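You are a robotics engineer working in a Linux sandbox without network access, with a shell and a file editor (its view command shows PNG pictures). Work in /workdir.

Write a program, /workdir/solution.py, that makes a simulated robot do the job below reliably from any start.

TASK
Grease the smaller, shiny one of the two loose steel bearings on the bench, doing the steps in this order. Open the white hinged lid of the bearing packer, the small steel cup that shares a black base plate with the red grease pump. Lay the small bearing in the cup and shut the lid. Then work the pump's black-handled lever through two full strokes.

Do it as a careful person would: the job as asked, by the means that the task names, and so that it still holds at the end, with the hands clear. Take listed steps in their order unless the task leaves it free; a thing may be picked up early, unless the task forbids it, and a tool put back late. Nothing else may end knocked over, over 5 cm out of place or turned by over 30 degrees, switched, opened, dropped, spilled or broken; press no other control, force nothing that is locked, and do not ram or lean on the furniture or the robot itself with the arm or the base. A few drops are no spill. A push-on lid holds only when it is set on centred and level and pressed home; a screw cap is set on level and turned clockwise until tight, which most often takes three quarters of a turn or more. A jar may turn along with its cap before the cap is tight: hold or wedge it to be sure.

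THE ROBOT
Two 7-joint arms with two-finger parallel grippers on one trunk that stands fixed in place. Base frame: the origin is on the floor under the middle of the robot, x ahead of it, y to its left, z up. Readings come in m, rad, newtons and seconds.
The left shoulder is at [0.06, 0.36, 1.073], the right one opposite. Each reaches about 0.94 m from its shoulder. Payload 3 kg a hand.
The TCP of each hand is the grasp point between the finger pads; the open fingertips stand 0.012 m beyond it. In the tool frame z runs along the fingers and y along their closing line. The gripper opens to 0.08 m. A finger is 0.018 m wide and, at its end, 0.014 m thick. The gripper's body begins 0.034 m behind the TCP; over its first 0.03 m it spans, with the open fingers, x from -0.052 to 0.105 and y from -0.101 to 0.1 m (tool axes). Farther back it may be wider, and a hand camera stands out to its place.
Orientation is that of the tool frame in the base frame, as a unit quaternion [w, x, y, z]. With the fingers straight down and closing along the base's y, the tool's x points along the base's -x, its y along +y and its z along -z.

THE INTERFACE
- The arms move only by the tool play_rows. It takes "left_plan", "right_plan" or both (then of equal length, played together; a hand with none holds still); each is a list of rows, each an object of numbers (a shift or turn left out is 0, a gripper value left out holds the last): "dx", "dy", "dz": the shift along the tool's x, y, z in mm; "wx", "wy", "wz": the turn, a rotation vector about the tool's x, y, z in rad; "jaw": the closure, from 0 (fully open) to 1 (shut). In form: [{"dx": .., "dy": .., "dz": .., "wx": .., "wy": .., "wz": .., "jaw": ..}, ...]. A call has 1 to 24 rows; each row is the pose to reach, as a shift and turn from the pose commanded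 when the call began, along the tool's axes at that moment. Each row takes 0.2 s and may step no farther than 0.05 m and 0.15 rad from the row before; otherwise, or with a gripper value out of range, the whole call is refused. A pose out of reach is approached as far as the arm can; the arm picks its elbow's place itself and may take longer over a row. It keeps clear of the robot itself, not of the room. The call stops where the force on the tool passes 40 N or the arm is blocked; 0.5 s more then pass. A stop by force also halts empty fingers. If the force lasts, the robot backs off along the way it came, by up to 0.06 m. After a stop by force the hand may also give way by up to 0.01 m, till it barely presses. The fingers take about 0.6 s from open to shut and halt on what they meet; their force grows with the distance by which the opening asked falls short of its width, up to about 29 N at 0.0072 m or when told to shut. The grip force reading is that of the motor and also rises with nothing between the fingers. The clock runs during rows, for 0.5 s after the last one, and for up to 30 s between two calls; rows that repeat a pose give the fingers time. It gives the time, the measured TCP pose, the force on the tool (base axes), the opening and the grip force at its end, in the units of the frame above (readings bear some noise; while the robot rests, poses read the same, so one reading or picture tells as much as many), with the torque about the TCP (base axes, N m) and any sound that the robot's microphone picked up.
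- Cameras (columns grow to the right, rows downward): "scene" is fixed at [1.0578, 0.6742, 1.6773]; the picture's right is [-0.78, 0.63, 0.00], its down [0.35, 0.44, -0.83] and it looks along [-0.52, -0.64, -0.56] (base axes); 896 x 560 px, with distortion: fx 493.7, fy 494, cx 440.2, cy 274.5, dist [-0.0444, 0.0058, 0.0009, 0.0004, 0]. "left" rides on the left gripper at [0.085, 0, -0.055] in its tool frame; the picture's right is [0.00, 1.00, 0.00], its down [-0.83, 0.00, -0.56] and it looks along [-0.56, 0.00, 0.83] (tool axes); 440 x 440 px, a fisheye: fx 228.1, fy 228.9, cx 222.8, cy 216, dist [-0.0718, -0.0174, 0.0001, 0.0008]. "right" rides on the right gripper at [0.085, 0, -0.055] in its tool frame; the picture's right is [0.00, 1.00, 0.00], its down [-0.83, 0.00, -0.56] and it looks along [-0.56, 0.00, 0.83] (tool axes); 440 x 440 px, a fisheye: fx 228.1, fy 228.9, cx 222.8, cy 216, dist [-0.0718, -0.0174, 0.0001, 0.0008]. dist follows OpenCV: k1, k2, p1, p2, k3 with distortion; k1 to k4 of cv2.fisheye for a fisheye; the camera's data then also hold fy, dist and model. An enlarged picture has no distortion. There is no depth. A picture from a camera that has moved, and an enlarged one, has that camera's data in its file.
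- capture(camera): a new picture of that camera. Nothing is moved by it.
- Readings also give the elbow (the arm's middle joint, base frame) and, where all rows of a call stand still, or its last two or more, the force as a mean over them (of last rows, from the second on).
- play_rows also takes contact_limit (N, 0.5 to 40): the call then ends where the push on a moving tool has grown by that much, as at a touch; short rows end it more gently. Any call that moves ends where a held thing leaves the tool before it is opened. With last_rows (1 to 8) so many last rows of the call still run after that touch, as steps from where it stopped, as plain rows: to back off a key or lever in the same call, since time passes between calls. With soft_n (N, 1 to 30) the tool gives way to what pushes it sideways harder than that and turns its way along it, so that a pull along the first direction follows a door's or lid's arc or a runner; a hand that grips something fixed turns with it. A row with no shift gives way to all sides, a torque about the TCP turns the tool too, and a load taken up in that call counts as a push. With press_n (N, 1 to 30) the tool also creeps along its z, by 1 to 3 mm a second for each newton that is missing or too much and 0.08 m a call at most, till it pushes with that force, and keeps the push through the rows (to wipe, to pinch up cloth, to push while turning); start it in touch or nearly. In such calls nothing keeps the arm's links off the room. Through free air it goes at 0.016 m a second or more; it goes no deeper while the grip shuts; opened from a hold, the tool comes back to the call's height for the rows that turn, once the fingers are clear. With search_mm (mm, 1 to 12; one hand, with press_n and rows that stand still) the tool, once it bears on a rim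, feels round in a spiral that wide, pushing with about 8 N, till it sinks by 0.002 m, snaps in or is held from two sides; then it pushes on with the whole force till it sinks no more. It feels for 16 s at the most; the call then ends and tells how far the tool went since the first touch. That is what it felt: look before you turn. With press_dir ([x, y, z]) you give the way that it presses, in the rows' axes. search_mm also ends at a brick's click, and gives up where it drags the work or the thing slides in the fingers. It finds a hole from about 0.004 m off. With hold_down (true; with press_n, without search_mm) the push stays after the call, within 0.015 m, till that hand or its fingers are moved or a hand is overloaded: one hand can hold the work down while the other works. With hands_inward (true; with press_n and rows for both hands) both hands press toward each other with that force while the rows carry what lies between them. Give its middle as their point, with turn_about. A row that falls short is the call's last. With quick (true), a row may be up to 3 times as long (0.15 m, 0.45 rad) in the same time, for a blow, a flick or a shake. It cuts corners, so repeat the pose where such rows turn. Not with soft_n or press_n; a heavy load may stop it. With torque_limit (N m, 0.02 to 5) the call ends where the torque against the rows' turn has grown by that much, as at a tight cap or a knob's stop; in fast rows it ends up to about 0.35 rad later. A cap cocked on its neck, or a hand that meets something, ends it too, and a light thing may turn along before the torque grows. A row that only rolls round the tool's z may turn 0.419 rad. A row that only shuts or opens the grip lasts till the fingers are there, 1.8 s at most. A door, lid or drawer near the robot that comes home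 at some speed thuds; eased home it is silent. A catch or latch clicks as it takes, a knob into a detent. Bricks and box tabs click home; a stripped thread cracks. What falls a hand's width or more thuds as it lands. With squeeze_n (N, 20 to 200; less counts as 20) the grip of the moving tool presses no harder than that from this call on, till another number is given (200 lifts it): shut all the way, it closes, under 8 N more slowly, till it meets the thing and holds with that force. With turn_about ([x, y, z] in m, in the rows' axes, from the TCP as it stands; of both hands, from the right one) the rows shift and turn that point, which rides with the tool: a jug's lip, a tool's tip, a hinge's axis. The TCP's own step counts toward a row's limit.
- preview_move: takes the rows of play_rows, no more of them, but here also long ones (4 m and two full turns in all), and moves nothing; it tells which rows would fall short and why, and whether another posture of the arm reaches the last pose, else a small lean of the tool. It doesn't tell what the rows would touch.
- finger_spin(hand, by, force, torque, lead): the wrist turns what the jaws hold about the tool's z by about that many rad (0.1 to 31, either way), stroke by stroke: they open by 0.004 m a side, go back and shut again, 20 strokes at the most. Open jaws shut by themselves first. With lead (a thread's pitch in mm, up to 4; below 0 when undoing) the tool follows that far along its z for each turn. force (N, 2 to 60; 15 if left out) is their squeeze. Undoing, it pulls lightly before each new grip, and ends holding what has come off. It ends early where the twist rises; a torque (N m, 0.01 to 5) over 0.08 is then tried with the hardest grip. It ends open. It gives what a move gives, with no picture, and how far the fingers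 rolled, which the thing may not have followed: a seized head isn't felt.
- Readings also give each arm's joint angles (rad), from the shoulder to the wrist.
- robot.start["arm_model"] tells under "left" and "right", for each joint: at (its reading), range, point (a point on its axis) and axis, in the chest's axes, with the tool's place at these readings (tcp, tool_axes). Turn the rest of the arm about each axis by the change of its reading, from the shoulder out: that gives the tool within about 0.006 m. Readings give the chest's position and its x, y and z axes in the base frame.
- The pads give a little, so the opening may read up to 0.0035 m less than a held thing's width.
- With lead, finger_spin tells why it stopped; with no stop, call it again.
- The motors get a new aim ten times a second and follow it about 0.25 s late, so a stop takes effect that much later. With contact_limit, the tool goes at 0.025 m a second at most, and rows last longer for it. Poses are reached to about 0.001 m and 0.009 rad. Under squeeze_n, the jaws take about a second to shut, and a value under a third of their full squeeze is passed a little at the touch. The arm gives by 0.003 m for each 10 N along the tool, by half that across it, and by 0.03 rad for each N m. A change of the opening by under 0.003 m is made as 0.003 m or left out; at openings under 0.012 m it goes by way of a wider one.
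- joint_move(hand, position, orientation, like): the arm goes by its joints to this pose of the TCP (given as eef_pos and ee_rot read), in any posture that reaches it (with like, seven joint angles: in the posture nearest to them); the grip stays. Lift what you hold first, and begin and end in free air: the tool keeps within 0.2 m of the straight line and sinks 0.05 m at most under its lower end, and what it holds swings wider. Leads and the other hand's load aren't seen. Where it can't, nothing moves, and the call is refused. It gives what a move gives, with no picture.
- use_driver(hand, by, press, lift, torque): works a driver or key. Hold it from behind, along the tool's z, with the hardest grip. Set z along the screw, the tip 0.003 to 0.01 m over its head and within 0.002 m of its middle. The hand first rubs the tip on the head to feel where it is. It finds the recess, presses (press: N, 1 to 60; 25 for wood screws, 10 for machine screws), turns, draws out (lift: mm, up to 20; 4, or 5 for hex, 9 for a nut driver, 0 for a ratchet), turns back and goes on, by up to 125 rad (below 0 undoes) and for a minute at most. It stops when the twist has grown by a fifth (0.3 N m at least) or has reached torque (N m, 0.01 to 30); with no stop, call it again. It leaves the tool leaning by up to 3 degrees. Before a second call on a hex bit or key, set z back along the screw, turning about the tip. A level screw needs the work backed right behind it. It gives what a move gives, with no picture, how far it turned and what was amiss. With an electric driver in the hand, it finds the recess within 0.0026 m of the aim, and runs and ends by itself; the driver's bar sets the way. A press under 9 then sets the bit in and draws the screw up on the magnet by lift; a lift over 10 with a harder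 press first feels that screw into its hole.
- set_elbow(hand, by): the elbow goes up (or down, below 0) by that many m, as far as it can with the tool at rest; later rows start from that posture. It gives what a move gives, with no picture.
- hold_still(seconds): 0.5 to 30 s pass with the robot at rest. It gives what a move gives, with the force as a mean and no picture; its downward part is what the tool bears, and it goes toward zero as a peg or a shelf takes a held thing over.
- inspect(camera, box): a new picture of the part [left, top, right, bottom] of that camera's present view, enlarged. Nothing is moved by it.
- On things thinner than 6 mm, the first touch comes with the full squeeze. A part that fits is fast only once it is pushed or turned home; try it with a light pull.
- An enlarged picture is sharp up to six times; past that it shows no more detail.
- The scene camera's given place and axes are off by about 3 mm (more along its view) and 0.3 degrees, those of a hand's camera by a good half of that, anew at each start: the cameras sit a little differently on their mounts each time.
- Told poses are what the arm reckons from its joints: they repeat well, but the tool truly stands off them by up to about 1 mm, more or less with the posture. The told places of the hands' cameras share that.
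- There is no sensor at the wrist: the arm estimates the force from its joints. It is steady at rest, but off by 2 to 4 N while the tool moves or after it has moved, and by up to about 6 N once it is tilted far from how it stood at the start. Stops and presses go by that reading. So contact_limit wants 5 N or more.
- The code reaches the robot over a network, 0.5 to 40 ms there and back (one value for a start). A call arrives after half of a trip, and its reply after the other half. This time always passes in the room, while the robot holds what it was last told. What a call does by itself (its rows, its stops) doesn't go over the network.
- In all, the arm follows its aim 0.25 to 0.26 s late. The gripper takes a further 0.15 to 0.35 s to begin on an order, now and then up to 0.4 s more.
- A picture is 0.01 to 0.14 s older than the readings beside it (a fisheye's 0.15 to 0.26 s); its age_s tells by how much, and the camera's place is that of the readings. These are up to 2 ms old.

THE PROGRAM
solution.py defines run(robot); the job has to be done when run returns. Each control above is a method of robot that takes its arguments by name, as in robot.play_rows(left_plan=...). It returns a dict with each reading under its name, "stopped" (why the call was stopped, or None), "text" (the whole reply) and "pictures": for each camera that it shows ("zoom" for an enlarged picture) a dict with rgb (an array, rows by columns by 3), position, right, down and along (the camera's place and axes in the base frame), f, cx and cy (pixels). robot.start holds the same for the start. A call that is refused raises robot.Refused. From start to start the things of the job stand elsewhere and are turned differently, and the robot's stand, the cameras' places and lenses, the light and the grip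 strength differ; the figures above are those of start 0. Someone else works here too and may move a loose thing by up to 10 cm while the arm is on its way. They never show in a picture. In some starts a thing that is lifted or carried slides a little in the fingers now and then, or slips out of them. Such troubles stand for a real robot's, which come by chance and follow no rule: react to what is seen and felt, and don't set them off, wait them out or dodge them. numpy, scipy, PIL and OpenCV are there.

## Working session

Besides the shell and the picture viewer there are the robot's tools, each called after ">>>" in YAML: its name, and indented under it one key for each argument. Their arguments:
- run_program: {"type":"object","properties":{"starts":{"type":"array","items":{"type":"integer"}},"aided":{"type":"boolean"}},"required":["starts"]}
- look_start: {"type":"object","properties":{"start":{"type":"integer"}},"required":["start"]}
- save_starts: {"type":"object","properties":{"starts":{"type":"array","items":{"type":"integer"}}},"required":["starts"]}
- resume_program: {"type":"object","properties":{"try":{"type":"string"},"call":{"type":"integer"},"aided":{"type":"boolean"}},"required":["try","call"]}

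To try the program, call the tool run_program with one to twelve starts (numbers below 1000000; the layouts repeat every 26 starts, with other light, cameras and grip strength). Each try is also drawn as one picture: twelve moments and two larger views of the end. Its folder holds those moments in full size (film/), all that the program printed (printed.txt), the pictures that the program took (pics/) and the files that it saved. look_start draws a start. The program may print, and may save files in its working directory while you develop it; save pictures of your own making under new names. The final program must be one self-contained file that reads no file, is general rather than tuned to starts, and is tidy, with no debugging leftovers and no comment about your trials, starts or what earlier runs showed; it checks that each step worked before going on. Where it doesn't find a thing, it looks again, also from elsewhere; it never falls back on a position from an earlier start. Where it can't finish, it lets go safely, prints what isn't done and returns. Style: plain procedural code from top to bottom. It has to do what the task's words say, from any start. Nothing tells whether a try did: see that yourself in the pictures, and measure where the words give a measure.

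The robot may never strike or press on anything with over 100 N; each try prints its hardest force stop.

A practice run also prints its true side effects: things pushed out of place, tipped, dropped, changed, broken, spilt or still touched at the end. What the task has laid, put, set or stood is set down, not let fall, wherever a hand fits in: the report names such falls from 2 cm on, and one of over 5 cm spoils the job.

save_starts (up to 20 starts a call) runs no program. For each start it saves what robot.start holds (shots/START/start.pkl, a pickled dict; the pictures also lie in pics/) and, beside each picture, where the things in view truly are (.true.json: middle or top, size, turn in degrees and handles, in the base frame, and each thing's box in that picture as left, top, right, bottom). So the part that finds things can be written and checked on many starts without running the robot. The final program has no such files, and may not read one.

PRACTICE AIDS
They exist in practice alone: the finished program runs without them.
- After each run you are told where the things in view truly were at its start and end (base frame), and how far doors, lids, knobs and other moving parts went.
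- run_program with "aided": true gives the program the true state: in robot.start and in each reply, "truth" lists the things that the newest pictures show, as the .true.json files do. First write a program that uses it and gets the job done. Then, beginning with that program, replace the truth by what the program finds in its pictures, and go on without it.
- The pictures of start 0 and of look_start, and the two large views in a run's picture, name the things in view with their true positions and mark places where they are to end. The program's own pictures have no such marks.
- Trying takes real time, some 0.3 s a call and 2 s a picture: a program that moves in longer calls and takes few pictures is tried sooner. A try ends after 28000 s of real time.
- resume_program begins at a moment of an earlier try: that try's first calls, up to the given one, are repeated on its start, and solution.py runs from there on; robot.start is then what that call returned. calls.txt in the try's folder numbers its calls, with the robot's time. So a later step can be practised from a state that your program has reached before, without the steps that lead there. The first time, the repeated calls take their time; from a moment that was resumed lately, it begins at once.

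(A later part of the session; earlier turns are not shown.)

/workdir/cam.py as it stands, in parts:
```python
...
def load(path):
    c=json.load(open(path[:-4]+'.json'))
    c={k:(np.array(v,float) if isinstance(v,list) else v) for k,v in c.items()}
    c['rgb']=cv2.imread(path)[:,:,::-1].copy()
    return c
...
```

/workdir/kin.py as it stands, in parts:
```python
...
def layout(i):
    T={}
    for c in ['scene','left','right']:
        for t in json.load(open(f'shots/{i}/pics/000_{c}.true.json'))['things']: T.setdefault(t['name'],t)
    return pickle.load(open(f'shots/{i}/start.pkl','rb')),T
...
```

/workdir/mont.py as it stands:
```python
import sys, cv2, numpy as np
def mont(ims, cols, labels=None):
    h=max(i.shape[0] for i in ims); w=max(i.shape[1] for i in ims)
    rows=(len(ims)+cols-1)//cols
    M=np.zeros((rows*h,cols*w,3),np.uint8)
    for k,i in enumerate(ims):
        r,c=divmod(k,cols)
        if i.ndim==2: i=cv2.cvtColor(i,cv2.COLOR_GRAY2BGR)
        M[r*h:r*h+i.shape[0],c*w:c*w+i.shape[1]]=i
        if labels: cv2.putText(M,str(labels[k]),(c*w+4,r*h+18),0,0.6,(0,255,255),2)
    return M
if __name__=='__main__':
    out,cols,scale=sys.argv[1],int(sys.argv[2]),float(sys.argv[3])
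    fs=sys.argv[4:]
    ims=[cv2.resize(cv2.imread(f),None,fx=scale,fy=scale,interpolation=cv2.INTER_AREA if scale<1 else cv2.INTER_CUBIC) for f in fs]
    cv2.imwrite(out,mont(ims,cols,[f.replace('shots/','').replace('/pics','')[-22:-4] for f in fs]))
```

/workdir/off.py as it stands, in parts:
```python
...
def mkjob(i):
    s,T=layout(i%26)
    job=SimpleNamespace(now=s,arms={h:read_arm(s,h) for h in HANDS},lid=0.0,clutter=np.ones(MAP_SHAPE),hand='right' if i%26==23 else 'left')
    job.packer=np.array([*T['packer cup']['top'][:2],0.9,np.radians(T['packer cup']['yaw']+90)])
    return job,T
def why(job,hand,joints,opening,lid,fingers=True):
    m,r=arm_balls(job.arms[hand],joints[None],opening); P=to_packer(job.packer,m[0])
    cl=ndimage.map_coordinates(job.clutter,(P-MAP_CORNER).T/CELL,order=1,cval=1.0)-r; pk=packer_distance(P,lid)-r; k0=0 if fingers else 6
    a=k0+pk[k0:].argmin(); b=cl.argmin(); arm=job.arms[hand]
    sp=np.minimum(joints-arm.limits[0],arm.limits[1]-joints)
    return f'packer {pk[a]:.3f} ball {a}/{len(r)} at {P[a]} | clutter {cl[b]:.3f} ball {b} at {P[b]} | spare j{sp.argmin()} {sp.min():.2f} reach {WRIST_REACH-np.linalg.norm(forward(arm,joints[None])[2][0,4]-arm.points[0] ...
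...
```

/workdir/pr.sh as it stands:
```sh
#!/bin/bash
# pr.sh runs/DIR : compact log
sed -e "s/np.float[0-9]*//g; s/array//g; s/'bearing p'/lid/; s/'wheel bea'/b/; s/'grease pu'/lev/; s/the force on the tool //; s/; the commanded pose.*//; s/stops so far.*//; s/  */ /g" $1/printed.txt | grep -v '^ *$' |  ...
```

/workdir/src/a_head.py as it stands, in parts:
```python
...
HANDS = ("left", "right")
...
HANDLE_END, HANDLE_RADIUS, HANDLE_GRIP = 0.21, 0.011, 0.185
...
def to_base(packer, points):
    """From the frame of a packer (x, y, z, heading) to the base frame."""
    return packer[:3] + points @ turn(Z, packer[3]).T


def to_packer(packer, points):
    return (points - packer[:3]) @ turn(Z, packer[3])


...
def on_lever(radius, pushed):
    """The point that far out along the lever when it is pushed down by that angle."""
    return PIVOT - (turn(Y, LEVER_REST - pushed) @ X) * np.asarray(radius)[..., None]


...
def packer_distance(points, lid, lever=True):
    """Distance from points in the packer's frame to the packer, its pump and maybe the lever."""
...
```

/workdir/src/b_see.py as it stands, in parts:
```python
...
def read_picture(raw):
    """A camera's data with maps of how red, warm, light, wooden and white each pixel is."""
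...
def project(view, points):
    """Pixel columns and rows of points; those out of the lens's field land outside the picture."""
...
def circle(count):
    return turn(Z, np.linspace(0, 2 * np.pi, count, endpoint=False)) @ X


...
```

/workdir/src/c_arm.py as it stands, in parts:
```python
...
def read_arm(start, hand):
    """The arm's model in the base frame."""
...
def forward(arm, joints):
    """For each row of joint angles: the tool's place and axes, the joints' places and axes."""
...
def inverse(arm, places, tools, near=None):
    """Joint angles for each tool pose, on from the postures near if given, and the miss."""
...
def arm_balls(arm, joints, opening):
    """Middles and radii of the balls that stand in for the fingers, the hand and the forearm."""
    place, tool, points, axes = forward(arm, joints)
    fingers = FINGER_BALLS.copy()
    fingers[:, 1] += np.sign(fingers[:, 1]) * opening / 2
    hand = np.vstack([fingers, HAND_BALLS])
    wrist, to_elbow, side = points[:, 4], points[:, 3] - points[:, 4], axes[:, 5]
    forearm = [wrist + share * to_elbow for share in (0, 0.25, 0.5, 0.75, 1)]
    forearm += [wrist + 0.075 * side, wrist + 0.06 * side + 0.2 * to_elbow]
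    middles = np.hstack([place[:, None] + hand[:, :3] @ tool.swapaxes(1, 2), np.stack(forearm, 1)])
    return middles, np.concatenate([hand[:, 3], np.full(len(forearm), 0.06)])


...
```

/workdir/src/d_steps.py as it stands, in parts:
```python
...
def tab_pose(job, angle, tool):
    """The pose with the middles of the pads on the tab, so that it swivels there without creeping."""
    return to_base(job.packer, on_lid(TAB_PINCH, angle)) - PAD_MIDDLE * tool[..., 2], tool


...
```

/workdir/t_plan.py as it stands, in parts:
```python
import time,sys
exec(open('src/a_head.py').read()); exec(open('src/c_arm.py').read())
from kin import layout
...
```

```bash
cd /workdir && ./pr.sh runs/019_start40 | grep -v '^look' | cut -c1-190 | sed -n 14,60p; grep -a "#20 \|#21 " runs/019_start40/printed.txt; ls runs/019_start9 runs/019_start9/film; tail -5 runs/019_start9/calls.txt
```

```text
 #10 t=15.0 play l n=1 p=[-0.0261 0.0495 0.19 ] F=[-2.2, -2.3, 1.5] w=0.0801 g=0.0 
 #11 t=16.8 join l dj=0.01 p=[-0.1184 0.0585 0.5141] F=[-0.4, -1.1, -2.1] w=0.0801 g=0.0 
 #12 t=19.5 join l dj=0.11 p=[-0.1605 0.0417 0.1943] F=[-0.6, -2.1, -1.3] w=0.0801 g=0.1 
 #13 t=21.0 join l dj=0.12 p=[-0.1612 0.0404 0.1407] F=[-0.3, -2.5, -1.3] w=0.0801 g=0.1 
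 #15 capture left {lid: -0.0, b: ([0.612, 0.238, 0.907], 0), lev: -0.0}
fit_packer [0.3s]: (([0.751, 0.12 , 0.9 , 0. ]), ('err mm/deg', ([ 1., 0., -0., 0.])), (0.26))
lid_angle [0.4s]: 0.0
survey [2.5s]: left
choose_path [0.6s]: ('left', 45, ([-1.54, -0.58, 1.94, 2.15, 0.77, 0.25, -3.22]), (0.013))
 #16 t=24.7 play l n=1 p=[-0.1636 0.0394 0.1435] F=[-0.2, -2.9, -1.5] w=0.0521 g=0.2 
 #17 t=26.3 join l dj=0.06 p=[-0.084 -0.0001 0.1195] F=[-1.6, -1.7, -0.2] w=0.0521 g=0.2 
 #18 t=28.8 play l n=3 p=[-0.0535 0.0002 0.0798] F=[-0.4, -3.3, 1.2] w=0.0521 g=0.1 
 #19 t=30.9 play l n=1 p=[-0.0535 0.0005 0.0797] F=[2.0, 0.1, 1.7] w=0.03 g=18.3 
 #20 t=35.0 play l n=24 p=[0.0071 0.0004 0.1618] F=[-2.9, -2.7, 2.5] w=0.03 g=19.1 stopped in row 18 (left hand): the arm was blocked (forearm on something outside)
 #21 t=36.1 play l n=1 p=[0.0072 0.0005 0.162 ] F=[-2.9, -1.4, -1.5] w=0.0518 g=0.0 the left forearm leant on something, up to 14 N 
 #22 t=38.0 play l n=7 p=[-0.0291 -0.0004 0.2094] F=[-0.2, -2.2, -2.9] w=0.0518 g=0.1 the left forearm leant on something, up to 10 N 
 #24 capture left {lid: 66.8, b: ([0.612, 0.238, 0.907], 0), lev: -0.0}
lid_angle [0.3s]: 66.0
choose_path [0.1s]: ('left', 50, ([-0.28, -0.04, 0.31, 2.37, -0.29, 0.03, -2.82]), (0.033))
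 #25 t=40.5 play l n=1 p=[-0.0291 -0.0005 0.2093] F=[-0.5, -1.9, -2.4] w=0.0798 g=0.0 
 #26 t=44.0 join l dj=0.05 p=[-0.0918 0.1969 0.2871] F=[-2.9, -1.8, -3.1] w=0.0798 g=0.0 
 #27 t=45.1 join l dj=0.06 p=[-0.0817 0.1998 0.2005] F=[0.3, -0.3, -0.2] w=0.0798 g=0.1 
 #29 capture left {lid: 66.8, b: ([0.612, 0.238, 0.907], 0), lev: -0.0}
choose_path [0.1s]: ('left', 47, ([ 0.14, 0.21, 0.17, 1.85, -0.23, 0.72, -2.7 ]), (0.038))
 #30 t=46.9 play l n=1 p=[-0.0817 0.1999 0.2009] F=[0.4, -0.3, -0.2] w=0.0798 g=0.1 
 #31 t=47.9 join l dj=0.02 p=[-0.0923 0.197 0.2884] F=[-0.2, -0.9, -1.9] w=0.0798 g=0.0 
 #32 t=50.3 join l dj=0.04 p=[-0.0376 0.0495 0.1979] F=[-0.7, 0.2, -2.2] w=0.0798 g=0.0 
 #34 capture left {lid: 66.8, b: ([0.612, 0.238, 0.907], 0), lev: -0.0}
choose_path [0.1s]: ('left', 50, ([-1.05, -0.38, 1.5 , 2.53, 0.31, -0.06, -2.88]), (0.05))
 #35 t=52.8 play l n=1 p=[-0.0374 0.0499 0.1967] F=[-0.3, 0.8, -0.5] w=0.0798 g=0.1 
 #36 t=55.7 join l dj=0.11 p=[-0.1615 0.0393 0.1409] F=[-2.1, -2.0, 0.0] w=0.0798 g=0.1 
 #38 capture left {lid: 66.8, b: ([0.612, 0.238, 0.907], 0), lev: -0.0}
lid_angle [0.4s]: 66.0
choose_path [0.6s]: ('left', 45, ([ 0.14, 0.24, 0.23, 1.89, -0.61, 0.46, -2.33]), (0.013))
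 #39 t=59.0 play l n=1 p=[-0.1614 0.0397 0.1409] F=[-2.3, -2.3, -0.6] w=0.0518 g=0.0 
 #40 t=60.6 join l dj=0.05 p=[-0.1593 0.043 0.1899] F=[-2.1, -3.0, -1.7] w=0.0518 g=0.1 
 #41 t=63.3 join l dj=0.02 p=[-0.1221 0.0133 0.5314] F=[-1.1, -2.5, -3.9] w=0.0518 g=0.1 
 #42 t=64.8 join l dj=0.01 p=[-0.0241 -0.0006 0.2023] F=[-2.1, -2.3, 1.4] w=0.0518 g=0.1 
 #43 t=67.3 play l n=3 p=[ 0.0063 -0.0005 0.1621] F=[0.1, -2.4, -2.4] w=0.0518 g=0.1 
 #44 t=69.2 play l n=1 p=[0.0063 0.0003 0.1618] F=[-0.2, -2.7, -0.6] w=0.0297 g=18.3 
 #45 t=74.5 play l n=24 p=[0.0613 0.0003 0.1651] F=[-3.7, 1.8, -2.4] w=0.03 g=18.7 
 #46 t=75.5 play l n=2 p=[0.0629 0.0003 0.1647] F=[-3.7, 2.0, -4.2] w=0.03 g=18.7 
 #47 t=76.4 play l n=2 p=[0.0653 0.0003 0.1643] F=[-1.7, 0.1, -3.8] w=0.03 g=18.9 
 #48 t=77.3 play l n=2 p=[0.0662 0.0003 0.1639] F=[-2.8, 1.5, -5.1] w=0.03 g=18.7 
 #49 t=78.2 play l n=2 p=[0.0673 0.0002 0.1638] F=[-7.4, 0.7, -3.1] w=0.03 g=18.6 
 #50 t=79.1 play l n=2 p=[0.0673 0.0002 0.1638] F=[-13.3, 2.6, -2.8] w=0.03 g=19.2 
 #51 t=80.6 play l n=1 p=[0.0673 0.0001 0.164 ] F=[-2.1, -1.6, -0.8] w=0.0518 g=0.0 
  #20 t=35.0 play l n=24 p=[0.0071 0.0004 0.1618] F=[-2.9, -2.7, 2.5] w=0.03 g=19.1 stopped in row 18 (left hand): the arm was blocked (forearm on something outside); the commanded pose is now the measured one the left forearm leant on something, up to 26 N stops so far: 1
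  #21 t=36.1 play l n=1 p=[0.0072 0.0005 0.162 ] F=[-2.9, -1.4, -1.5] w=0.0518 g=0.0  the left forearm leant on something, up to 14 N stops so far: 1
runs/019_start9:
calls.txt
film
film.png
pics
printed.txt
solution.py

runs/019_start9/film:
00_0s.png
01_18s.png
02_30s.png
03_45s.png
04_64s.png
05_81s.png
06_94s.png
07_114s.png
08_139s.png
09_164s.png
10_184s.png
11_205s.png
131 196.1 s play_rows
132 200.0 s play_rows
133 201.8 s play_rows
134 203.7 s play_rows
135 205.3 s joint_move
```

View /workdir/runs/019_start9/film.png

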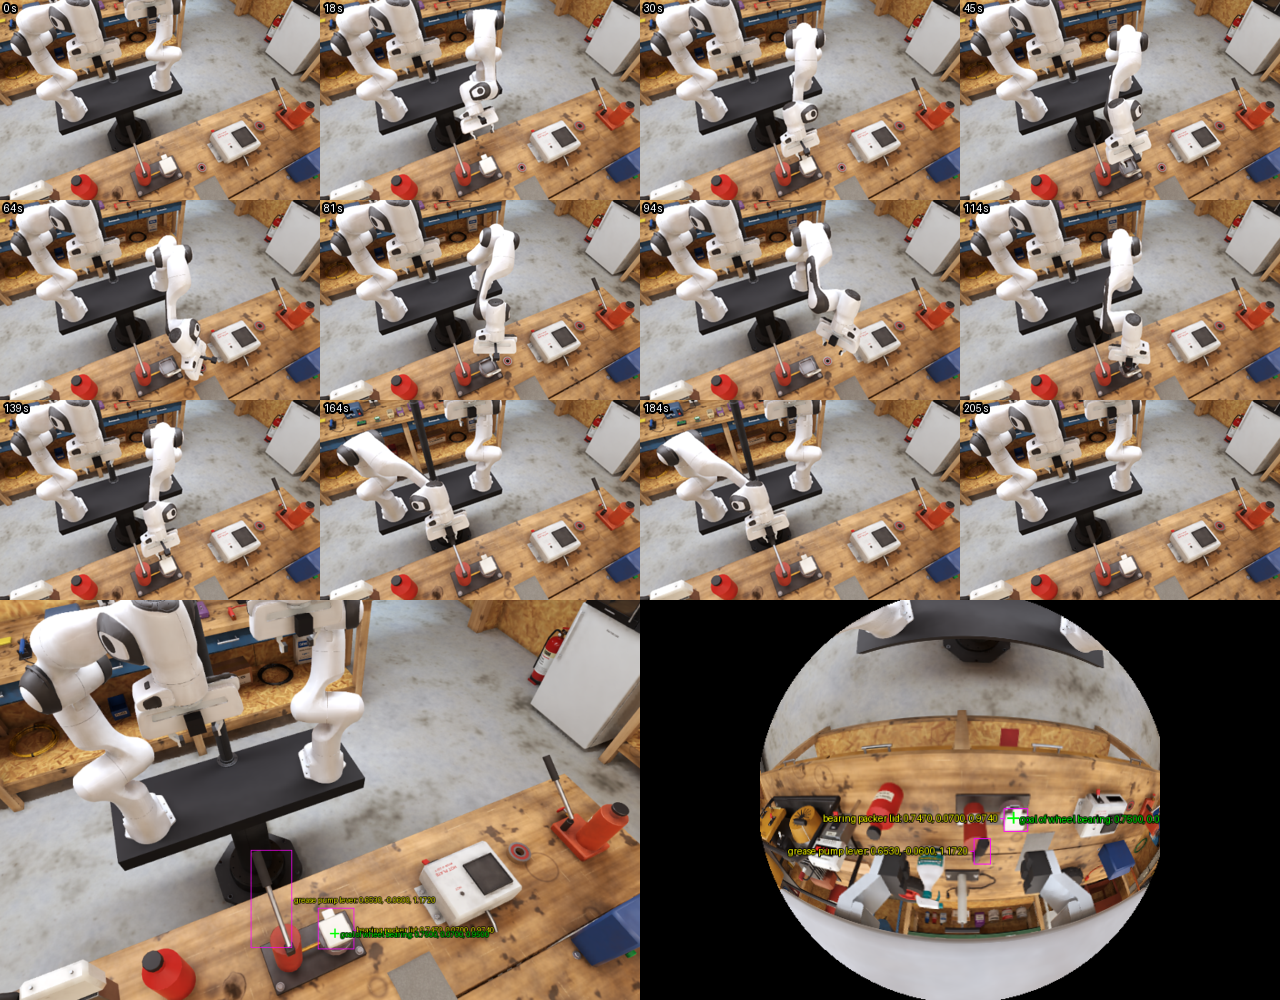

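```bash
cd /workdir && python3 - <<'EOF'
from PIL import Image
fs=['08_139s','09_164s','10_184s','11_205s']
ims=[Image.open(f'runs/019_start9/film/{f}.png') for f in fs]; print(ims[0].size)
w,h=ims[0].size
out=Image.new('RGB',(4*400,520))
for i,im in enumerate(ims): out.paste(im.crop((int(w*.30),int(h*.45),int(w*.58),h)).resize((400,520)),(400*i,0))
out.save('view/a.png')
EOF
grep -a "capture" runs/019_start9/printed.txt | cut -c1-150 | tail -8; ls runs/019_start9/pics | tail -8
```

```text
(640, 400)
  #61 capture right {'bearing p': 105.0, 'wheel bea': ([0.755, 0.189, 0.907], 180), 'grease pu': -0.0}
  #65 capture left {'bearing p': 105.0, 'wheel bea': ([0.755, 0.189, 0.907], 180), 'grease pu': -0.0}
  #70 capture left {'bearing p': 105.0, 'wheel bea': ([0.755, 0.189, 0.907], 180), 'grease pu': -0.0}
  #73 capture left {'bearing p': 105.0, 'wheel bea': ([0.755, 0.189, 0.907], 180), 'grease pu': -0.0}
  #78 capture left {'bearing p': 105.0, 'wheel bea': ([0.745, 0.074, 1.003], 180), 'grease pu': -0.0}
  #82 capture left {'bearing p': 105.0, 'wheel bea': ([0.748, 0.074, 0.98], 180), 'grease pu': -0.0}
  #88 capture left 
  #105 capture left 
094_left.json
094_left.png
099_left.json
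099_left.png
106_left.json
106_left.png
126_left.json
126_left.png
```

View /workdir/view/a.png

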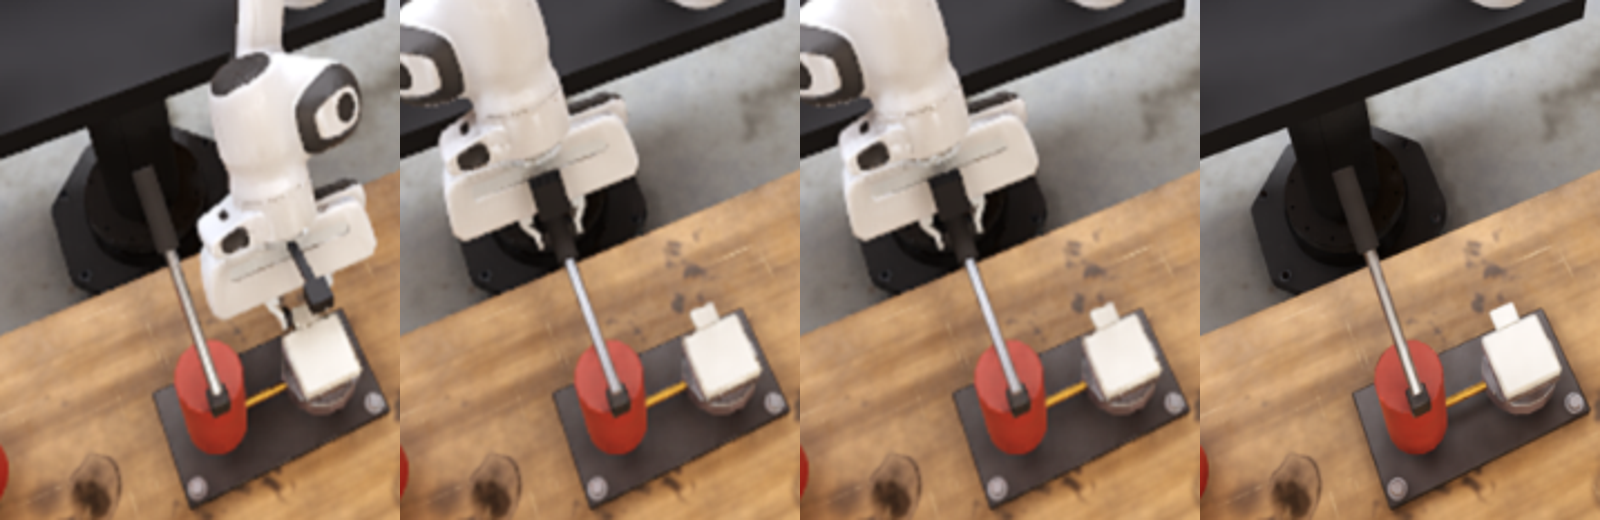

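```bash
cd /workdir && ls runs/019_start40/film; grep -a -c "capture [a-z]* *$" runs/01[3-9]*/printed.txt | grep -v ":0"; grep -a -l "leant\|blocked" runs/*/printed.txt; grep -a -h "^choose_path" runs/01[3-9]*/printed.txt | python3 -c "
import sys,re,numpy as np
J=np.array([[float(x) for x in re.search(r'array\(\[(.*?)\]',l)[1].split(',')] for l in sys.stdin])
print(len(J)); print(np.percentile(J,[0,1,5,50,95,99,100],axis=0).round(2)); print(J[np.abs(J[:,2])>0.8])"
```

```text
00_0s.png
01_12s.png
02_31s.png
03_44s.png
04_63s.png
05_75s.png
06_90s.png
07_101s.png
08_115s.png
09_129s.png
10_150s.png
11_166s.png
runs/019_start40/printed.txt:2
runs/019_start9/printed.txt:2
runs/019_start40/printed.txt
547
[[-1.66 -0.66 -0.84  0.68 -2.09 -0.27 -3.28]
 [-1.59 -0.61 -0.72  0.93 -2.05 -0.06 -3.14]
 [-0.28 -0.35 -0.24  1.1  -1.87 -0.03 -2.97]
 [ 0.29  0.29  0.01  1.81 -0.34  0.58 -2.43]
 [ 0.53  0.69  0.5   2.38  0.3   1.54  0.48]
 [ 1.16  0.83  2.    2.46  1.3   1.62  1.42]
 [ 1.26  0.85  2.14  2.54  2.15  1.63  1.78]]
[[-1.66 -0.63  2.07  2.07  0.26 -0.04 -2.67]
 [-1.08 -0.46  1.6   2.46  0.3   0.   -2.77]
 [-1.42 -0.34  1.76  2.4   0.03 -0.05 -2.7 ]
 [-1.43 -0.35  1.79  2.39  0.09 -0.04 -2.74]
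 [-1.22 -0.53  1.81  2.41  0.74 -0.15 -3.11]
 [-1.66 -0.49  2.14  2.17  0.4   0.04 -2.89]
 [-1.04 -0.39  1.49  2.53  0.28 -0.05 -2.84]
 [-1.38 -0.46  1.83  2.31  0.29  0.03 -2.79]
 [-1.4  -0.66  1.93  2.2   0.67 -0.04 -2.98]
 [-1.38 -0.36  1.76  2.4   0.22 -0.04 -2.84]
 [-1.1  -0.46  1.63  2.46  0.37 -0.01 -2.82]
 [-1.47 -0.45  1.91  2.3   0.21  0.   -2.73]
 [-1.64 -0.64  2.06  2.08  0.25 -0.04 -2.66]
 [ 1.26  0.84 -0.84  1.76  0.79 -0.05 -3.11]
 [-1.42 -0.34  1.76  2.4   0.03 -0.05 -2.7 ]
 [-1.64 -0.64  2.06  2.08  0.25 -0.04 -2.66]
 [-1.03 -0.39  1.48  2.53  0.28 -0.05 -2.84]
 [-1.66 -0.63  2.07  2.07  0.26 -0.04 -2.67]
 [-1.22 -0.53  1.81  2.41  0.74 -0.15 -3.11]
 [-1.66 -0.63  2.07  2.07  0.26 -0.04 -2.67]
 [-1.11 -0.48  1.64  2.45  0.44  0.01 -2.87]
 [-1.02 -0.39  1.47  2.54  0.31 -0.05 -2.87]
 [-1.54 -0.58  1.94  2.15  0.77  0.25 -3.22]
 [-1.05 -0.38  1.5   2.53  0.31 -0.06 -2.88]
 [-1.05 -0.38  1.5   2.53  0.31 -0.06 -2.88]]
```

View /workdir/runs/019_start40/film.png

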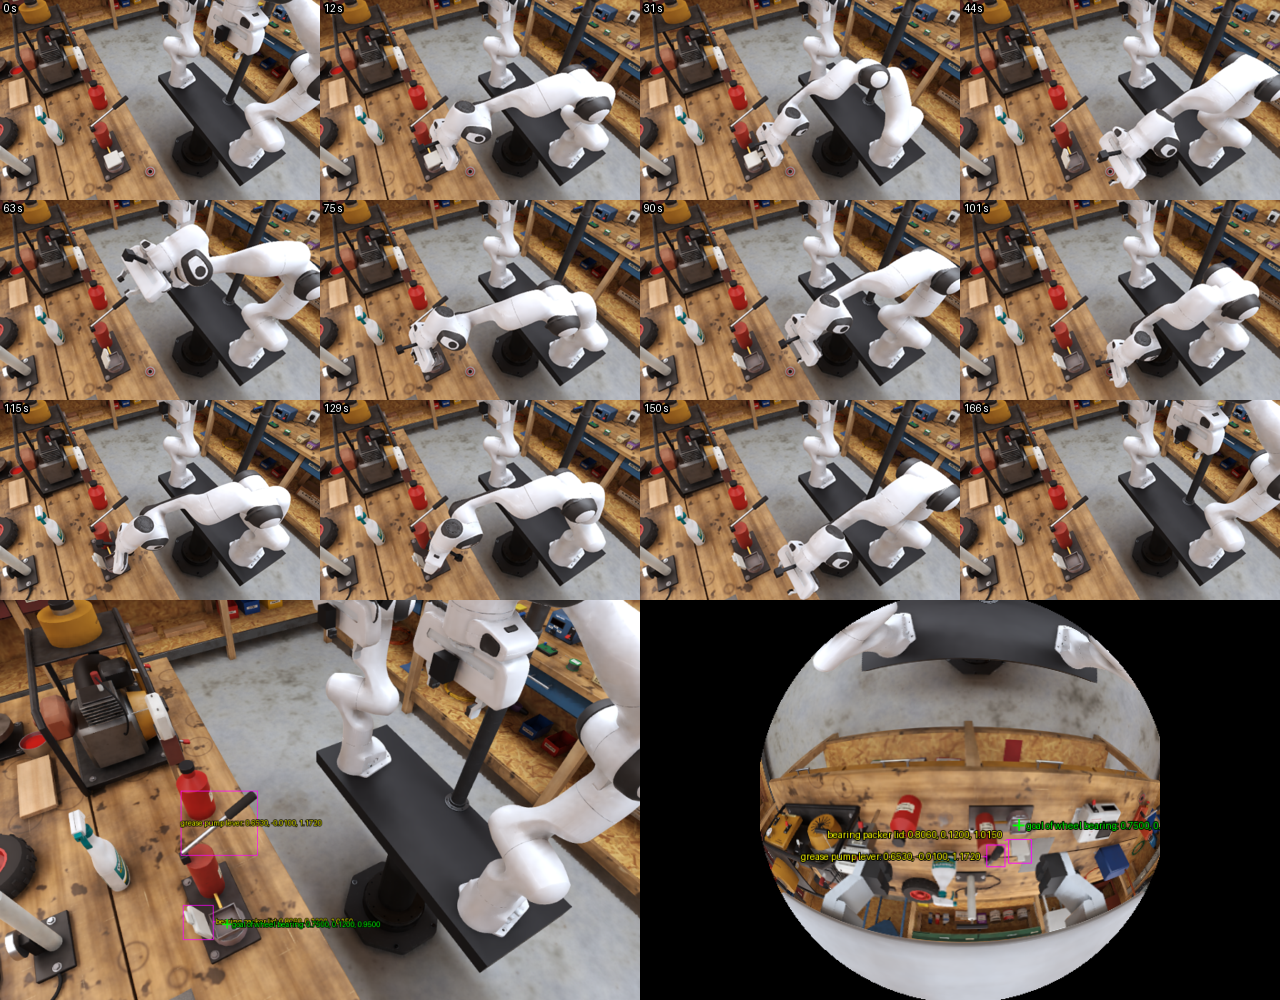

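```bash
cd /workdir && ./pr.sh runs/019_start40 | grep -v '^look' | cut -c1-170 | sed -n '/DROPPING/,$p' | cut -c1-140; sed -n 1,60p kin.py
```

```text
DROPPING at 11 [-0.0231 0.0198 0.1104]
 #75 t=109.3 play l n=1 p=[-0.0228 0.0196 0.1109] F=[-0.5, 0.5, 1.3] w=0.0605 g=0.0 
 #76 t=111.0 play l n=1 p=[-0.0228 0.0196 0.1109] F=[-0.6, 0.6, 1.1] w=0.0 g=26.9 
 #77 t=112.9 play l n=2 p=[-0.0229 0.0198 0.1457] F=[0.9, -1.0, 0.2] w=0.0 g=26.9 
 #79 capture left {lid: 105.0, b: ([0.728, 0.14, 0.971], 0), lev: -0.0}
find_bearing [0.0s]: (None, 0.0)
bearing_in_cup [0.0s]: False
 #81 capture scene {lid: 105.0, b: ([0.728, 0.14, 0.971], 0), lev: -0.0}
 #83 capture left {lid: 105.0, b: ([0.728, 0.14, 0.971], 0), lev: -0.0}
 #85 capture right {lid: 105.0, b: ([0.728, 0.14, 0.971], 0), lev: -0.0}
find_bearing [0.4s]: ((([0.728 , 0.1405, 0.971 ]), 'err mm', ([ 0. , 0.5, -7. ])), 0.29)
choose_path [0.0s]: ('left', 48, ([ 0.14, 0.11, 0.22, 1.84, -0.31, 0.72, -2.6 ]), (0.047))
 #86 t=118.8 play l n=1 p=[-0.0231 0.0198 0.1454] F=[0.4, -0.9, 0.2] w=0.0801 g=0.0 
 #87 t=120.6 join l dj=0.02 p=[-0.0712 0.0236 0.3702] F=[-1.6, -2.1, -0.8] w=0.0801 g=0.1 
 #88 t=121.6 join l dj=0.02 p=[-0.0495 0.0197 0.271 ] F=[-1.3, -0.7, -0.9] w=0.0801 g=0.2 
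 #90 capture left {lid: 105.0, b: ([0.728, 0.14, 0.971], 0), lev: -0.0}
find_bearing [0.0s]: ((([0.728, 0.14 , 0.971]), 'err mm', ([ 0., 0., -7.])), 0.43)
plan_carry [1.8s]: ('left', 'margin', (0.011), 'lean', -22, 'yaws', [135, 150], 'mid', ([-0.0115, 0.01 , 0.1343]), 'bearing', ([-0.023, 0.02
 #91 t=125.8 play l n=1 p=[-0.0486 0.0204 0.2709] F=[-2.3, -0.5, -0.7] w=0.072 g=0.1 
 #92 t=129.2 join l dj=0.02 p=[-0.0229 0.0203 0.1554] F=[0.0, -0.6, 1.3] w=0.072 g=0.2 
 #94 capture left {lid: 105.0, b: ([0.728, 0.14, 0.971], 0), lev: -0.0}
find_bearing [0.0s]: ((([0.7325, 0.1355, 0.971 ]), 'err mm', ([ 4.5, -4.5, -7. ])), 0.43)
 #95 t=133.3 play l n=13 p=[-0.0188 0.0157 0.1052] F=[0.1, -1.6, -0.1] w=0.072 g=0.2 
 #97 capture left {lid: 105.0, b: ([0.728, 0.14, 0.971], 0), lev: -0.0}
find_bearing [0.0s]: ((([0.737, 0.131, 0.971]), 'err mm', ([ 9., -9., -7.])), 0.21)
 #98 t=136.2 play l n=7 p=[-0.0141 0.0109 0.08 ] F=[-0.4, -0.9, 0.7] w=0.072 g=0.0 
 #99 t=137.9 play l n=1 p=[-0.0138 0.0111 0.0797] F=[-1.2, -0.4, -1.2] w=0.0 g=27.8 
 #100 t=139.3 play l n=1 p=[-0.0139 0.0111 0.0798] F=[-1.4, -0.3, -1.2] w=0.0722 g=0.0 heard: thud, thud, thud 
 #101 t=140.6 play l n=4 p=[-0.0226 0.0201 0.1554] F=[-0.3, -0.7, -1.5] w=0.0722 g=0.1 heard: thud 
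pick_bearing [0.1s]: False
 #103 capture scene 
 #105 capture left 
 #107 capture right {lid: 105.0, b: ([0.413, 0.281, 0.107], 163), lev: -0.0}
find_bearing [0.6s]: (None, 0.01)
choose_path [0.1s]: ('left', 50, ([-0.28, -0.04, 0.31, 2.37, -0.29, 0.03, -2.82]), (0.036))
 #108 t=145.5 play l n=1 p=[-0.0233 0.0201 0.1552] F=[-0.8, 0.3, -0.6] w=0.0801 g=0.0 
 #109 t=149.0 join l dj=0.06 p=[-0.1138 0.1905 0.3694] F=[-3.8, -2.6, -1.5] w=0.0801 g=0.1 
 #110 t=150.2 join l dj=0.09 p=[-0.0811 0.1997 0.2016] F=[-2.1, -0.7, -1.5] w=0.0801 g=0.1 
 #112 capture left {lid: 105.0, b: ([0.413, 0.281, 0.107], 163), lev: -0.0}
find_bearing [0.2s]: (None, 0.01)
choose_path [0.1s]: ('left', 48, ([ 0.11, 0.22, 0.19, 1.91, -0.36, 0.54, -2.59]), (0.063))
 #113 t=152.2 play l n=1 p=[-0.0811 0.1998 0.2009] F=[-1.2, -0.8, -0.1] w=0.0801 g=0.0 
 #114 t=153.2 join l dj=0.03 p=[-0.0917 0.198 0.2886] F=[-1.9, -2.2, -0.3] w=0.0801 g=0.0 
 #115 t=154.8 join l dj=0.02 p=[-0.0259 0.0493 0.1896] F=[-1.1, -0.6, -0.2] w=0.0801 g=0.0 
 #117 capture left {lid: 105.0, b: ([0.413, 0.281, 0.107], 163), lev: -0.0}
find_bearing [0.2s]: (None, 0.0)
choose_path [0.1s]: ('left', 50, ([-1.05, -0.38, 1.5 , 2.53, 0.31, -0.06, -2.88]), (0.05))
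 #118 t=156.9 play l n=1 p=[-0.026 0.0497 0.19 ] F=[-0.5, -0.8, -0.8] w=0.0801 g=0.0 
 #119 t=159.8 join l dj=0.12 p=[-0.1611 0.04 0.1408] F=[-3.0, -1.2, -1.1] w=0.0801 g=0.0 
 #121 capture left {lid: 105.0, b: ([0.413, 0.281, 0.107], 163), lev: -0.0}
find_bearing [0.3s]: (None, 0.01)
Stopped, as the small bearing was not found. Not done: lay the small bearing in the cup, shut the lid, work the lever through two strokes.
 #122 t=166.5 join l dj=0.01 p=[-0.4701 0.0635 0.5853] F=[-0.9, -0.5, 0.2] w=0.0801 g=0.1 
import numpy as np, pickle, json
from scipy.spatial.transform import Rotation as Rot
def turn(axis, angle):
    return Rot.from_rotvec(np.multiply.outer(angle, axis).reshape(-1,3)).as_matrix().reshape(np.shape(angle)+(3,3))
def tool(yaw, lean):
    return turn([0,0,1.],yaw)@turn([0,-1.,0],lean)@np.diag([1.,-1,-1])
def read_arm(start,hand):
    m=start['arm_model'][hand]; C=np.array(start['chest axes']); o=np.array(start['chest position'])
    return dict(at=np.array(m['at']),lim=np.array(m['range']),point=np.array(m['point'])@C+o,axis=np.array(m['axis'])@C,tcp=np.array(m['tcp'])@C+o,axes=(np.array(m['tool_axes'])@C).T)
def fk(arm,q):
    n=len(q); R=np.tile(np.eye(3),(n,1,1)); t=np.zeros((n,3)); P=[];A=[]
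    for j in range(7):
        p=R@arm['point'][j]+t; P.append(p); A.append(R@arm['axis'][j])
        R=R@turn(arm['axis'][j]/np.linalg.norm(arm['axis'][j]),q[:,j]-arm['at'][j]); t=p-R@arm['point'][j]
    return R@arm['tcp']+t,R@arm['axes'],np.stack(P,1),np.stack(A,1)
def ik(arm,q,p,R,steps=40,pull=0.1):
    q=np.array(np.broadcast_to(q,(len(p),7))); lo,hi=arm['lim'].T
    for k in range(steps+1):
        tp,tR,P,A=fk(arm,q)
        e=np.concatenate([p-tp,0.3*Rot.from_matrix(R@tR.transpose(0,2,1)).as_rotvec()],1)
        if k==steps: break
        J=np.concatenate([np.cross(A,tp[:,None]-P),0.3*A],2).transpose(0,2,1)
        push=(np.exp((lo-q)/0.2)-np.exp((q-hi)/0.2))*pull*(k<steps-5)
        H=J@J.transpose(0,2,1)+2e-4*np.eye(6)
        dq=push+(J.transpose(0,2,1)@np.linalg.solve(H,(e-(J@push[...,None])[...,0])[...,None]))[...,0]
        dq*=np.minimum(1,0.3/(np.abs(dq).max(1,keepdims=True)+1e-9))
        q=np.clip(q+dq,lo+0.05,hi-0.05)
    return q,np.linalg.norm(e,axis=1)
def layout(i):
    T={}
    for c in ['scene','left','right']:
        for t in json.load(open(f'shots/{i}/pics/000_{c}.true.json'))['things']: T.setdefault(t['name'],t)
    return pickle.load(open(f'shots/{i}/start.pkl','rb')),T
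if __name__=='__main__':
    np.set_printoptions(precision=3,suppress=True,linewidth=200)
    s,T=layout(0); a=read_arm(s,'left')
    p,R,P,A=fk(a,np.array([[0.054,0.7,0.3,1.37,-1.033,0.4,-2.107],[0.18,0.038,0.059,2.135,-1.033,0.215,-1.967],[0.201,0.354,0.209,1.396,-0.073,1.4,0.412]])); print(p,R[0],P[2])
    for i,h in [(12,'left'),(10,'left'),(0,'left'),(1,'left'),(23,'right')]:
        s,T=layout(i); a=read_arm(s,h); hd=np.radians(T['packer cup']['yaw']+90); piv=np.array(T['bearing packer lid']['pivot'])
        print(i,h)
        for lean in [20,30,40,50,60,70]:
            q=a['at'].copy(); q[6]-=np.pi; out=[]
            for ang in [0,50,90,98,104]:
                b=np.radians(ang); r=0.095
                p=piv+turn([0,0,1.],hd)@np.array([-r*np.cos(b)+0.005*np.sin(b),0,r*np.sin(b)+0.005*np.cos(b)])
                q,e=ik(a,q,p[None],tool(hd,np.radians(lean))[None]); out.append(e[0]*1000)
                if ang==0: q0=q[0].copy()
            print('  lean',lean,np.array(out).round(1),q0,q[0])
```

```bash
cd /workdir && cat > solution.py <<'EOF'
def run(robot):
    print(robot.start['left_joint angles'], robot.start['left_eef_pos'], robot.start['left_elbow'], robot.start['text'][-300:])
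    p = robot.capture(camera='scene')
    robot.inspect(camera='scene', box=[220, 200, 520, 500])
EOF
sed -n 18,22p runs/019_start40/calls.txt
```

```text
18 28.8 s play_rows
19 30.9 s play_rows
20 35.0 s play_rows
21 36.1 s play_rows
22 38.0 s play_rows
```

>>> resume_program:
  try: "019_start40"
  call: 20

```text
start 40: the program ran to its end; ended at 35 s after 2 calls; force stops 0; side effects: packer lid is still touched; packer lever is still touched; picture: runs/020_start40/film.png
truly, at the start (base frame, m): bearing packer lid middle [0.747, 0.12, 0.974], turned to -0.0 degrees (shut 0.0, open 105.0); wheel bearing middle [0.612, 0.238, 0.907], turned 19.0 degrees; packer cup top [0.75, 0.12, 0.95], turned -90.0 degrees; grease pump lever middle [0.653, -0.01, 1.172], turned to -0.0 degrees (shut 0.0, open 30.0)
truly, at the end (base frame, m): bearing packer lid middle [0.776, 0.12, 1.014], turned to 66.8 degrees (shut 0.0, open 105.0); wheel bearing middle [0.612, 0.238, 0.907], turned 19.0 degrees; packer cup top [0.75, 0.12, 0.95], turned -90.0 degrees; grease pump lever middle [0.653, -0.01, 1.172], turned to -0.0 degrees (shut 0.0, open 30.0); plug drawer middle [0.729, 0.253, 0.781], slid to 0.0 (shut 0.0, open 0.312); grey rag middle [1.01, 0.267, 0.901], its own corners [[1.141, 0.204, 0.901], [1.141, 0.208, 0.903], [0.882, 0.208, 0.903], [0.88, 0.207, 0.901]], 55% lying open; spray bottle trigger middle [0.97, -0.133, 1.125], turned to -0.0 degrees (shut 0.0, open 20.0); spray bottle middle [0.97, -0.17, 1.035], turned -90.0 degrees; fuel bottle cap middle [0.69, -0.29, 1.089], turned -90.0 degrees; fuel bottle middle [0.69, -0.29, 0.99], turned -90.0 degrees; tire pump handle middle [1.15, -0.05, 1.183], slid to -0.0 (shut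 0.0, open 0.15)
truly, parts that move: bearing packer lid turns from 0 (shut) to 105 (open) degrees: -0 at the start, -0 to 66.8 on the way, 66.8 at the end; grease pump lever turns from 0 (shut) to 30 (open) degrees: -0 at the start, -0 to -0 on the way, -0 at the end; plug drawer slides from 0 (shut) to 312 (open) mm: 0 at the start, 0 to 0 on the way, 0 at the end; spray bottle trigger turns from 0 (shut) to 20 (open) degrees: -0 at the start, -0 to -0 on the way, -0 at the end; tire pump handle slides from 0 (shut) to 150 (open) mm: -0 at the start, -0 to -0 on the way, -0 at the end
[-1.861, -0.658, 2.089, 1.799, 0.658, 0.429, -3.157] [0.7579, 0.1206, 1.062] [0.1929, 0.1639, 1.2979] the left forearm leant on something, up to 26 N
chest position: [0.0001, 0.0001, 1.073]
chest axes: [[1.0, 0.0, 0.0], [0.0, 1.0, -0.0002], [0.0, 0.0002, 1.0]]
stops so far: 1
stopped in row 18 (left hand): the arm was blocked (forearm on something outside); the commanded pose is now the measured one
```

```bash
cd /workdir && cat > t13.py <<'EOF'
exec(open('off.py').read())
job,T=mkjob(40); arm=job.arms['left']; print(arm.limits, arm.home)
q=np.array([-1.861, -0.658, 2.089, 1.799, 0.658, 0.429, -3.157])
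print(why(job,'left',q,0.03,np.radians(66),fingers=False))
m,r=arm_balls(arm,q[None],0.03); P=to_packer(job.packer,m[0]); print(np.c_[P,packer_distance(P,1.15)-r][-7:])
pl,tl,pts,ax=forward(arm,q[None]); print(to_packer(job.packer,pts[0])); print(ax[0])
# my own continuation
q0=np.array([[-1.54, -0.58, 1.94, 2.15, 0.77, 0.25, -3.22]]); tool=forward(arm,q0)[1]
for a in np.radians([0,15,30,45,66,90,105]):
    q0,miss=inverse(arm,tab_pose(job,a,tool)[0],tool,q0); m,r=arm_balls(arm,q0,0.03); P=to_packer(job.packer,m[0]); print(q0[0],(packer_distance(P,a)-r)[-7:].min())
EOF
python3 t13.py; ls runs/020_start40/pics
```

```text
[[-2.862 -1.728 -2.862  0.105 -2.862 -0.576 -3.648]
 [ 2.862  1.728  2.862  3.037  2.862  3.124  2.077]] [ 0.056 -0.337  0.113  1.548  0.04   1.928  0.177]
packer 0.013 ball 16/53 at [-0.029 -0.09   0.191] | clutter 0.940 ball 46 at [-0.187 -0.002  0.274] | spare j6 0.49 reach 0.152
[[-0.187 -0.002  0.274  0.065]
 [-0.279  0.01   0.305  0.116]
 [-0.372  0.021  0.336  0.195]
 [-0.464  0.033  0.367  0.284]
 [-0.557  0.044  0.398  0.377]
 [-0.188  0.073  0.273  0.137]
 [-0.262  0.068  0.298  0.154]]
[[-0.69   0.24   0.173]
 [-0.69   0.24   0.173]
 [-0.635  0.055  0.423]
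 [-0.557  0.044  0.398]
 [-0.187 -0.002  0.274]
 [-0.187 -0.002  0.274]
 [-0.052  0.     0.242]]
[[ 0.     0.    -1.   ]
 [-0.958 -0.286  0.   ]
 [-0.175  0.586 -0.791]
 [ 0.278  0.8    0.531]
 [-0.88  -0.009  0.474]
 [-0.015  1.    -0.009]
 [-0.604 -0.002  0.797]]
[-1.765 -0.638  2.155  2.048  0.809  0.201 -3.251] 0.11703559403238248
[-1.729 -0.621  2.092  2.035  0.753  0.25  -3.213] 0.10409573986198467
[-1.726 -0.617  2.055  1.993  0.709  0.304 -3.185] 0.09070755806659819
[-1.758 -0.625  2.048  1.928  0.678  0.358 -3.167] 0.0780329577124379
[-1.849 -0.66   2.078  1.804  0.662  0.43  -3.158] 0.06416664424496689
[-1.987 -0.731  2.144  1.635  0.668  0.501 -3.154] 0.058250250204748846
[-2.074 -0.79   2.187  1.525  0.679  0.535 -3.15 ] 0.05776038156674533
027_scene.json
027_scene.png
028_zoom.json
028_zoom.png
```

```bash
cd /workdir && cat > t14.py <<'EOF'
exec(open('off.py').read())
job,T=mkjob(40); arm=job.arms['left']
q=np.array([-1.861, -0.658, 2.089, 1.799, 0.658, 0.429, -3.157])
f='runs/020_start40/pics/028_zoom.png'; raw=load(f); v=read_picture(raw); im=np.ascontiguousarray(raw['rgb'][...,::-1]).copy()
m,r=arm_balls(arm,q[None],0.03)
for p,rr in list(zip(m[0],r))[-12:]:
    c=project(v,p); d=(p-v.place)@v.axes[2]; cv2.circle(im,tuple(int(x) for x in c),int(rr*v.focal[0]/d),(0,255,0),1)
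c=project(v,to_base(job.packer,on_lever(HANDLE_END,0))); cv2.circle(im,tuple(int(x) for x in c),6,(255,0,255),2)
cv2.imwrite('view/a.png',im); print(im.shape)
for q in ([0.14, 0.24, 0.23, 1.89, -0.61, 0.46, -2.33],): print(forward(arm,np.array([q]))[3][0,5])
EOF
python3 t14.py
```

```text
(563, 896, 3)
[0.582 0.683 0.442]
```

View /workdir/view/a.png

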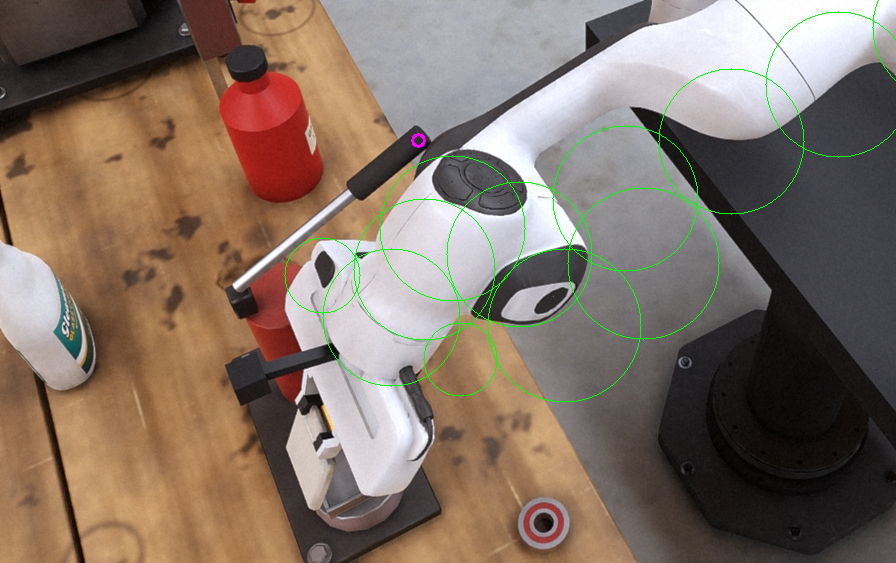

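```bash
cd /workdir && python3 - <<'PY'
p='src/c_arm.py'; s=open(p).read()
a='''    forearm += [wrist + 0.075 * side, wrist + 0.06 * side + 0.2 * to_elbow]
'''
b='''    forearm += [wrist - out * side + share * to_elbow for out, share in ((0.075, 0), (0.06, 0.2), (0.04, 0.4))]
'''
assert a in s; open(p,'w').write(s.replace(a,b))
PY
cat > t15.py <<'EOF'
exec(open('off.py').read())
ims=[]
for i in (0,2,7,23,14,9):
    s,T=layout(i); raw=s['pictures']['scene']; v=read_picture(raw); im=np.ascontiguousarray(raw['rgb'][...,::-1]).copy()
    for h in HANDS:
        arm=read_arm(s,h); m,r=arm_balls(arm,arm.home[None],0.08)
        for k,(p,rr) in enumerate(list(zip(m[0],r))[-8:]):
            c=project(v,p); d=(p-v.place)@v.axes[2]; cv2.circle(im,tuple(int(x) for x in c),int(rr*v.focal[0]/d),(0,255,0) if k<5 else (255,0,255),1)
    ims.append(im[:330])
cv2.imwrite('view/a.png',np.vstack([np.hstack(ims[k:k+2]) for k in (0,2,4)]))
raw=load('runs/020_start40/pics/028_zoom.png'); v=read_picture(raw); im=np.ascontiguousarray(raw['rgb'][...,::-1]).copy()
job,T=mkjob(40); arm=job.arms['left']
q=np.array([-1.861, -0.658, 2.089, 1.799, 0.658, 0.429, -3.157])
m,r=arm_balls(arm,q[None],0.03); P=to_packer(job.packer,m[0]); print((packer_distance(P,1.15)-r)[-8:])
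EOF
python3 t15.py
```

```text
[ 0.065  0.116  0.195  0.284  0.377 -0.003  0.059  0.138]
```

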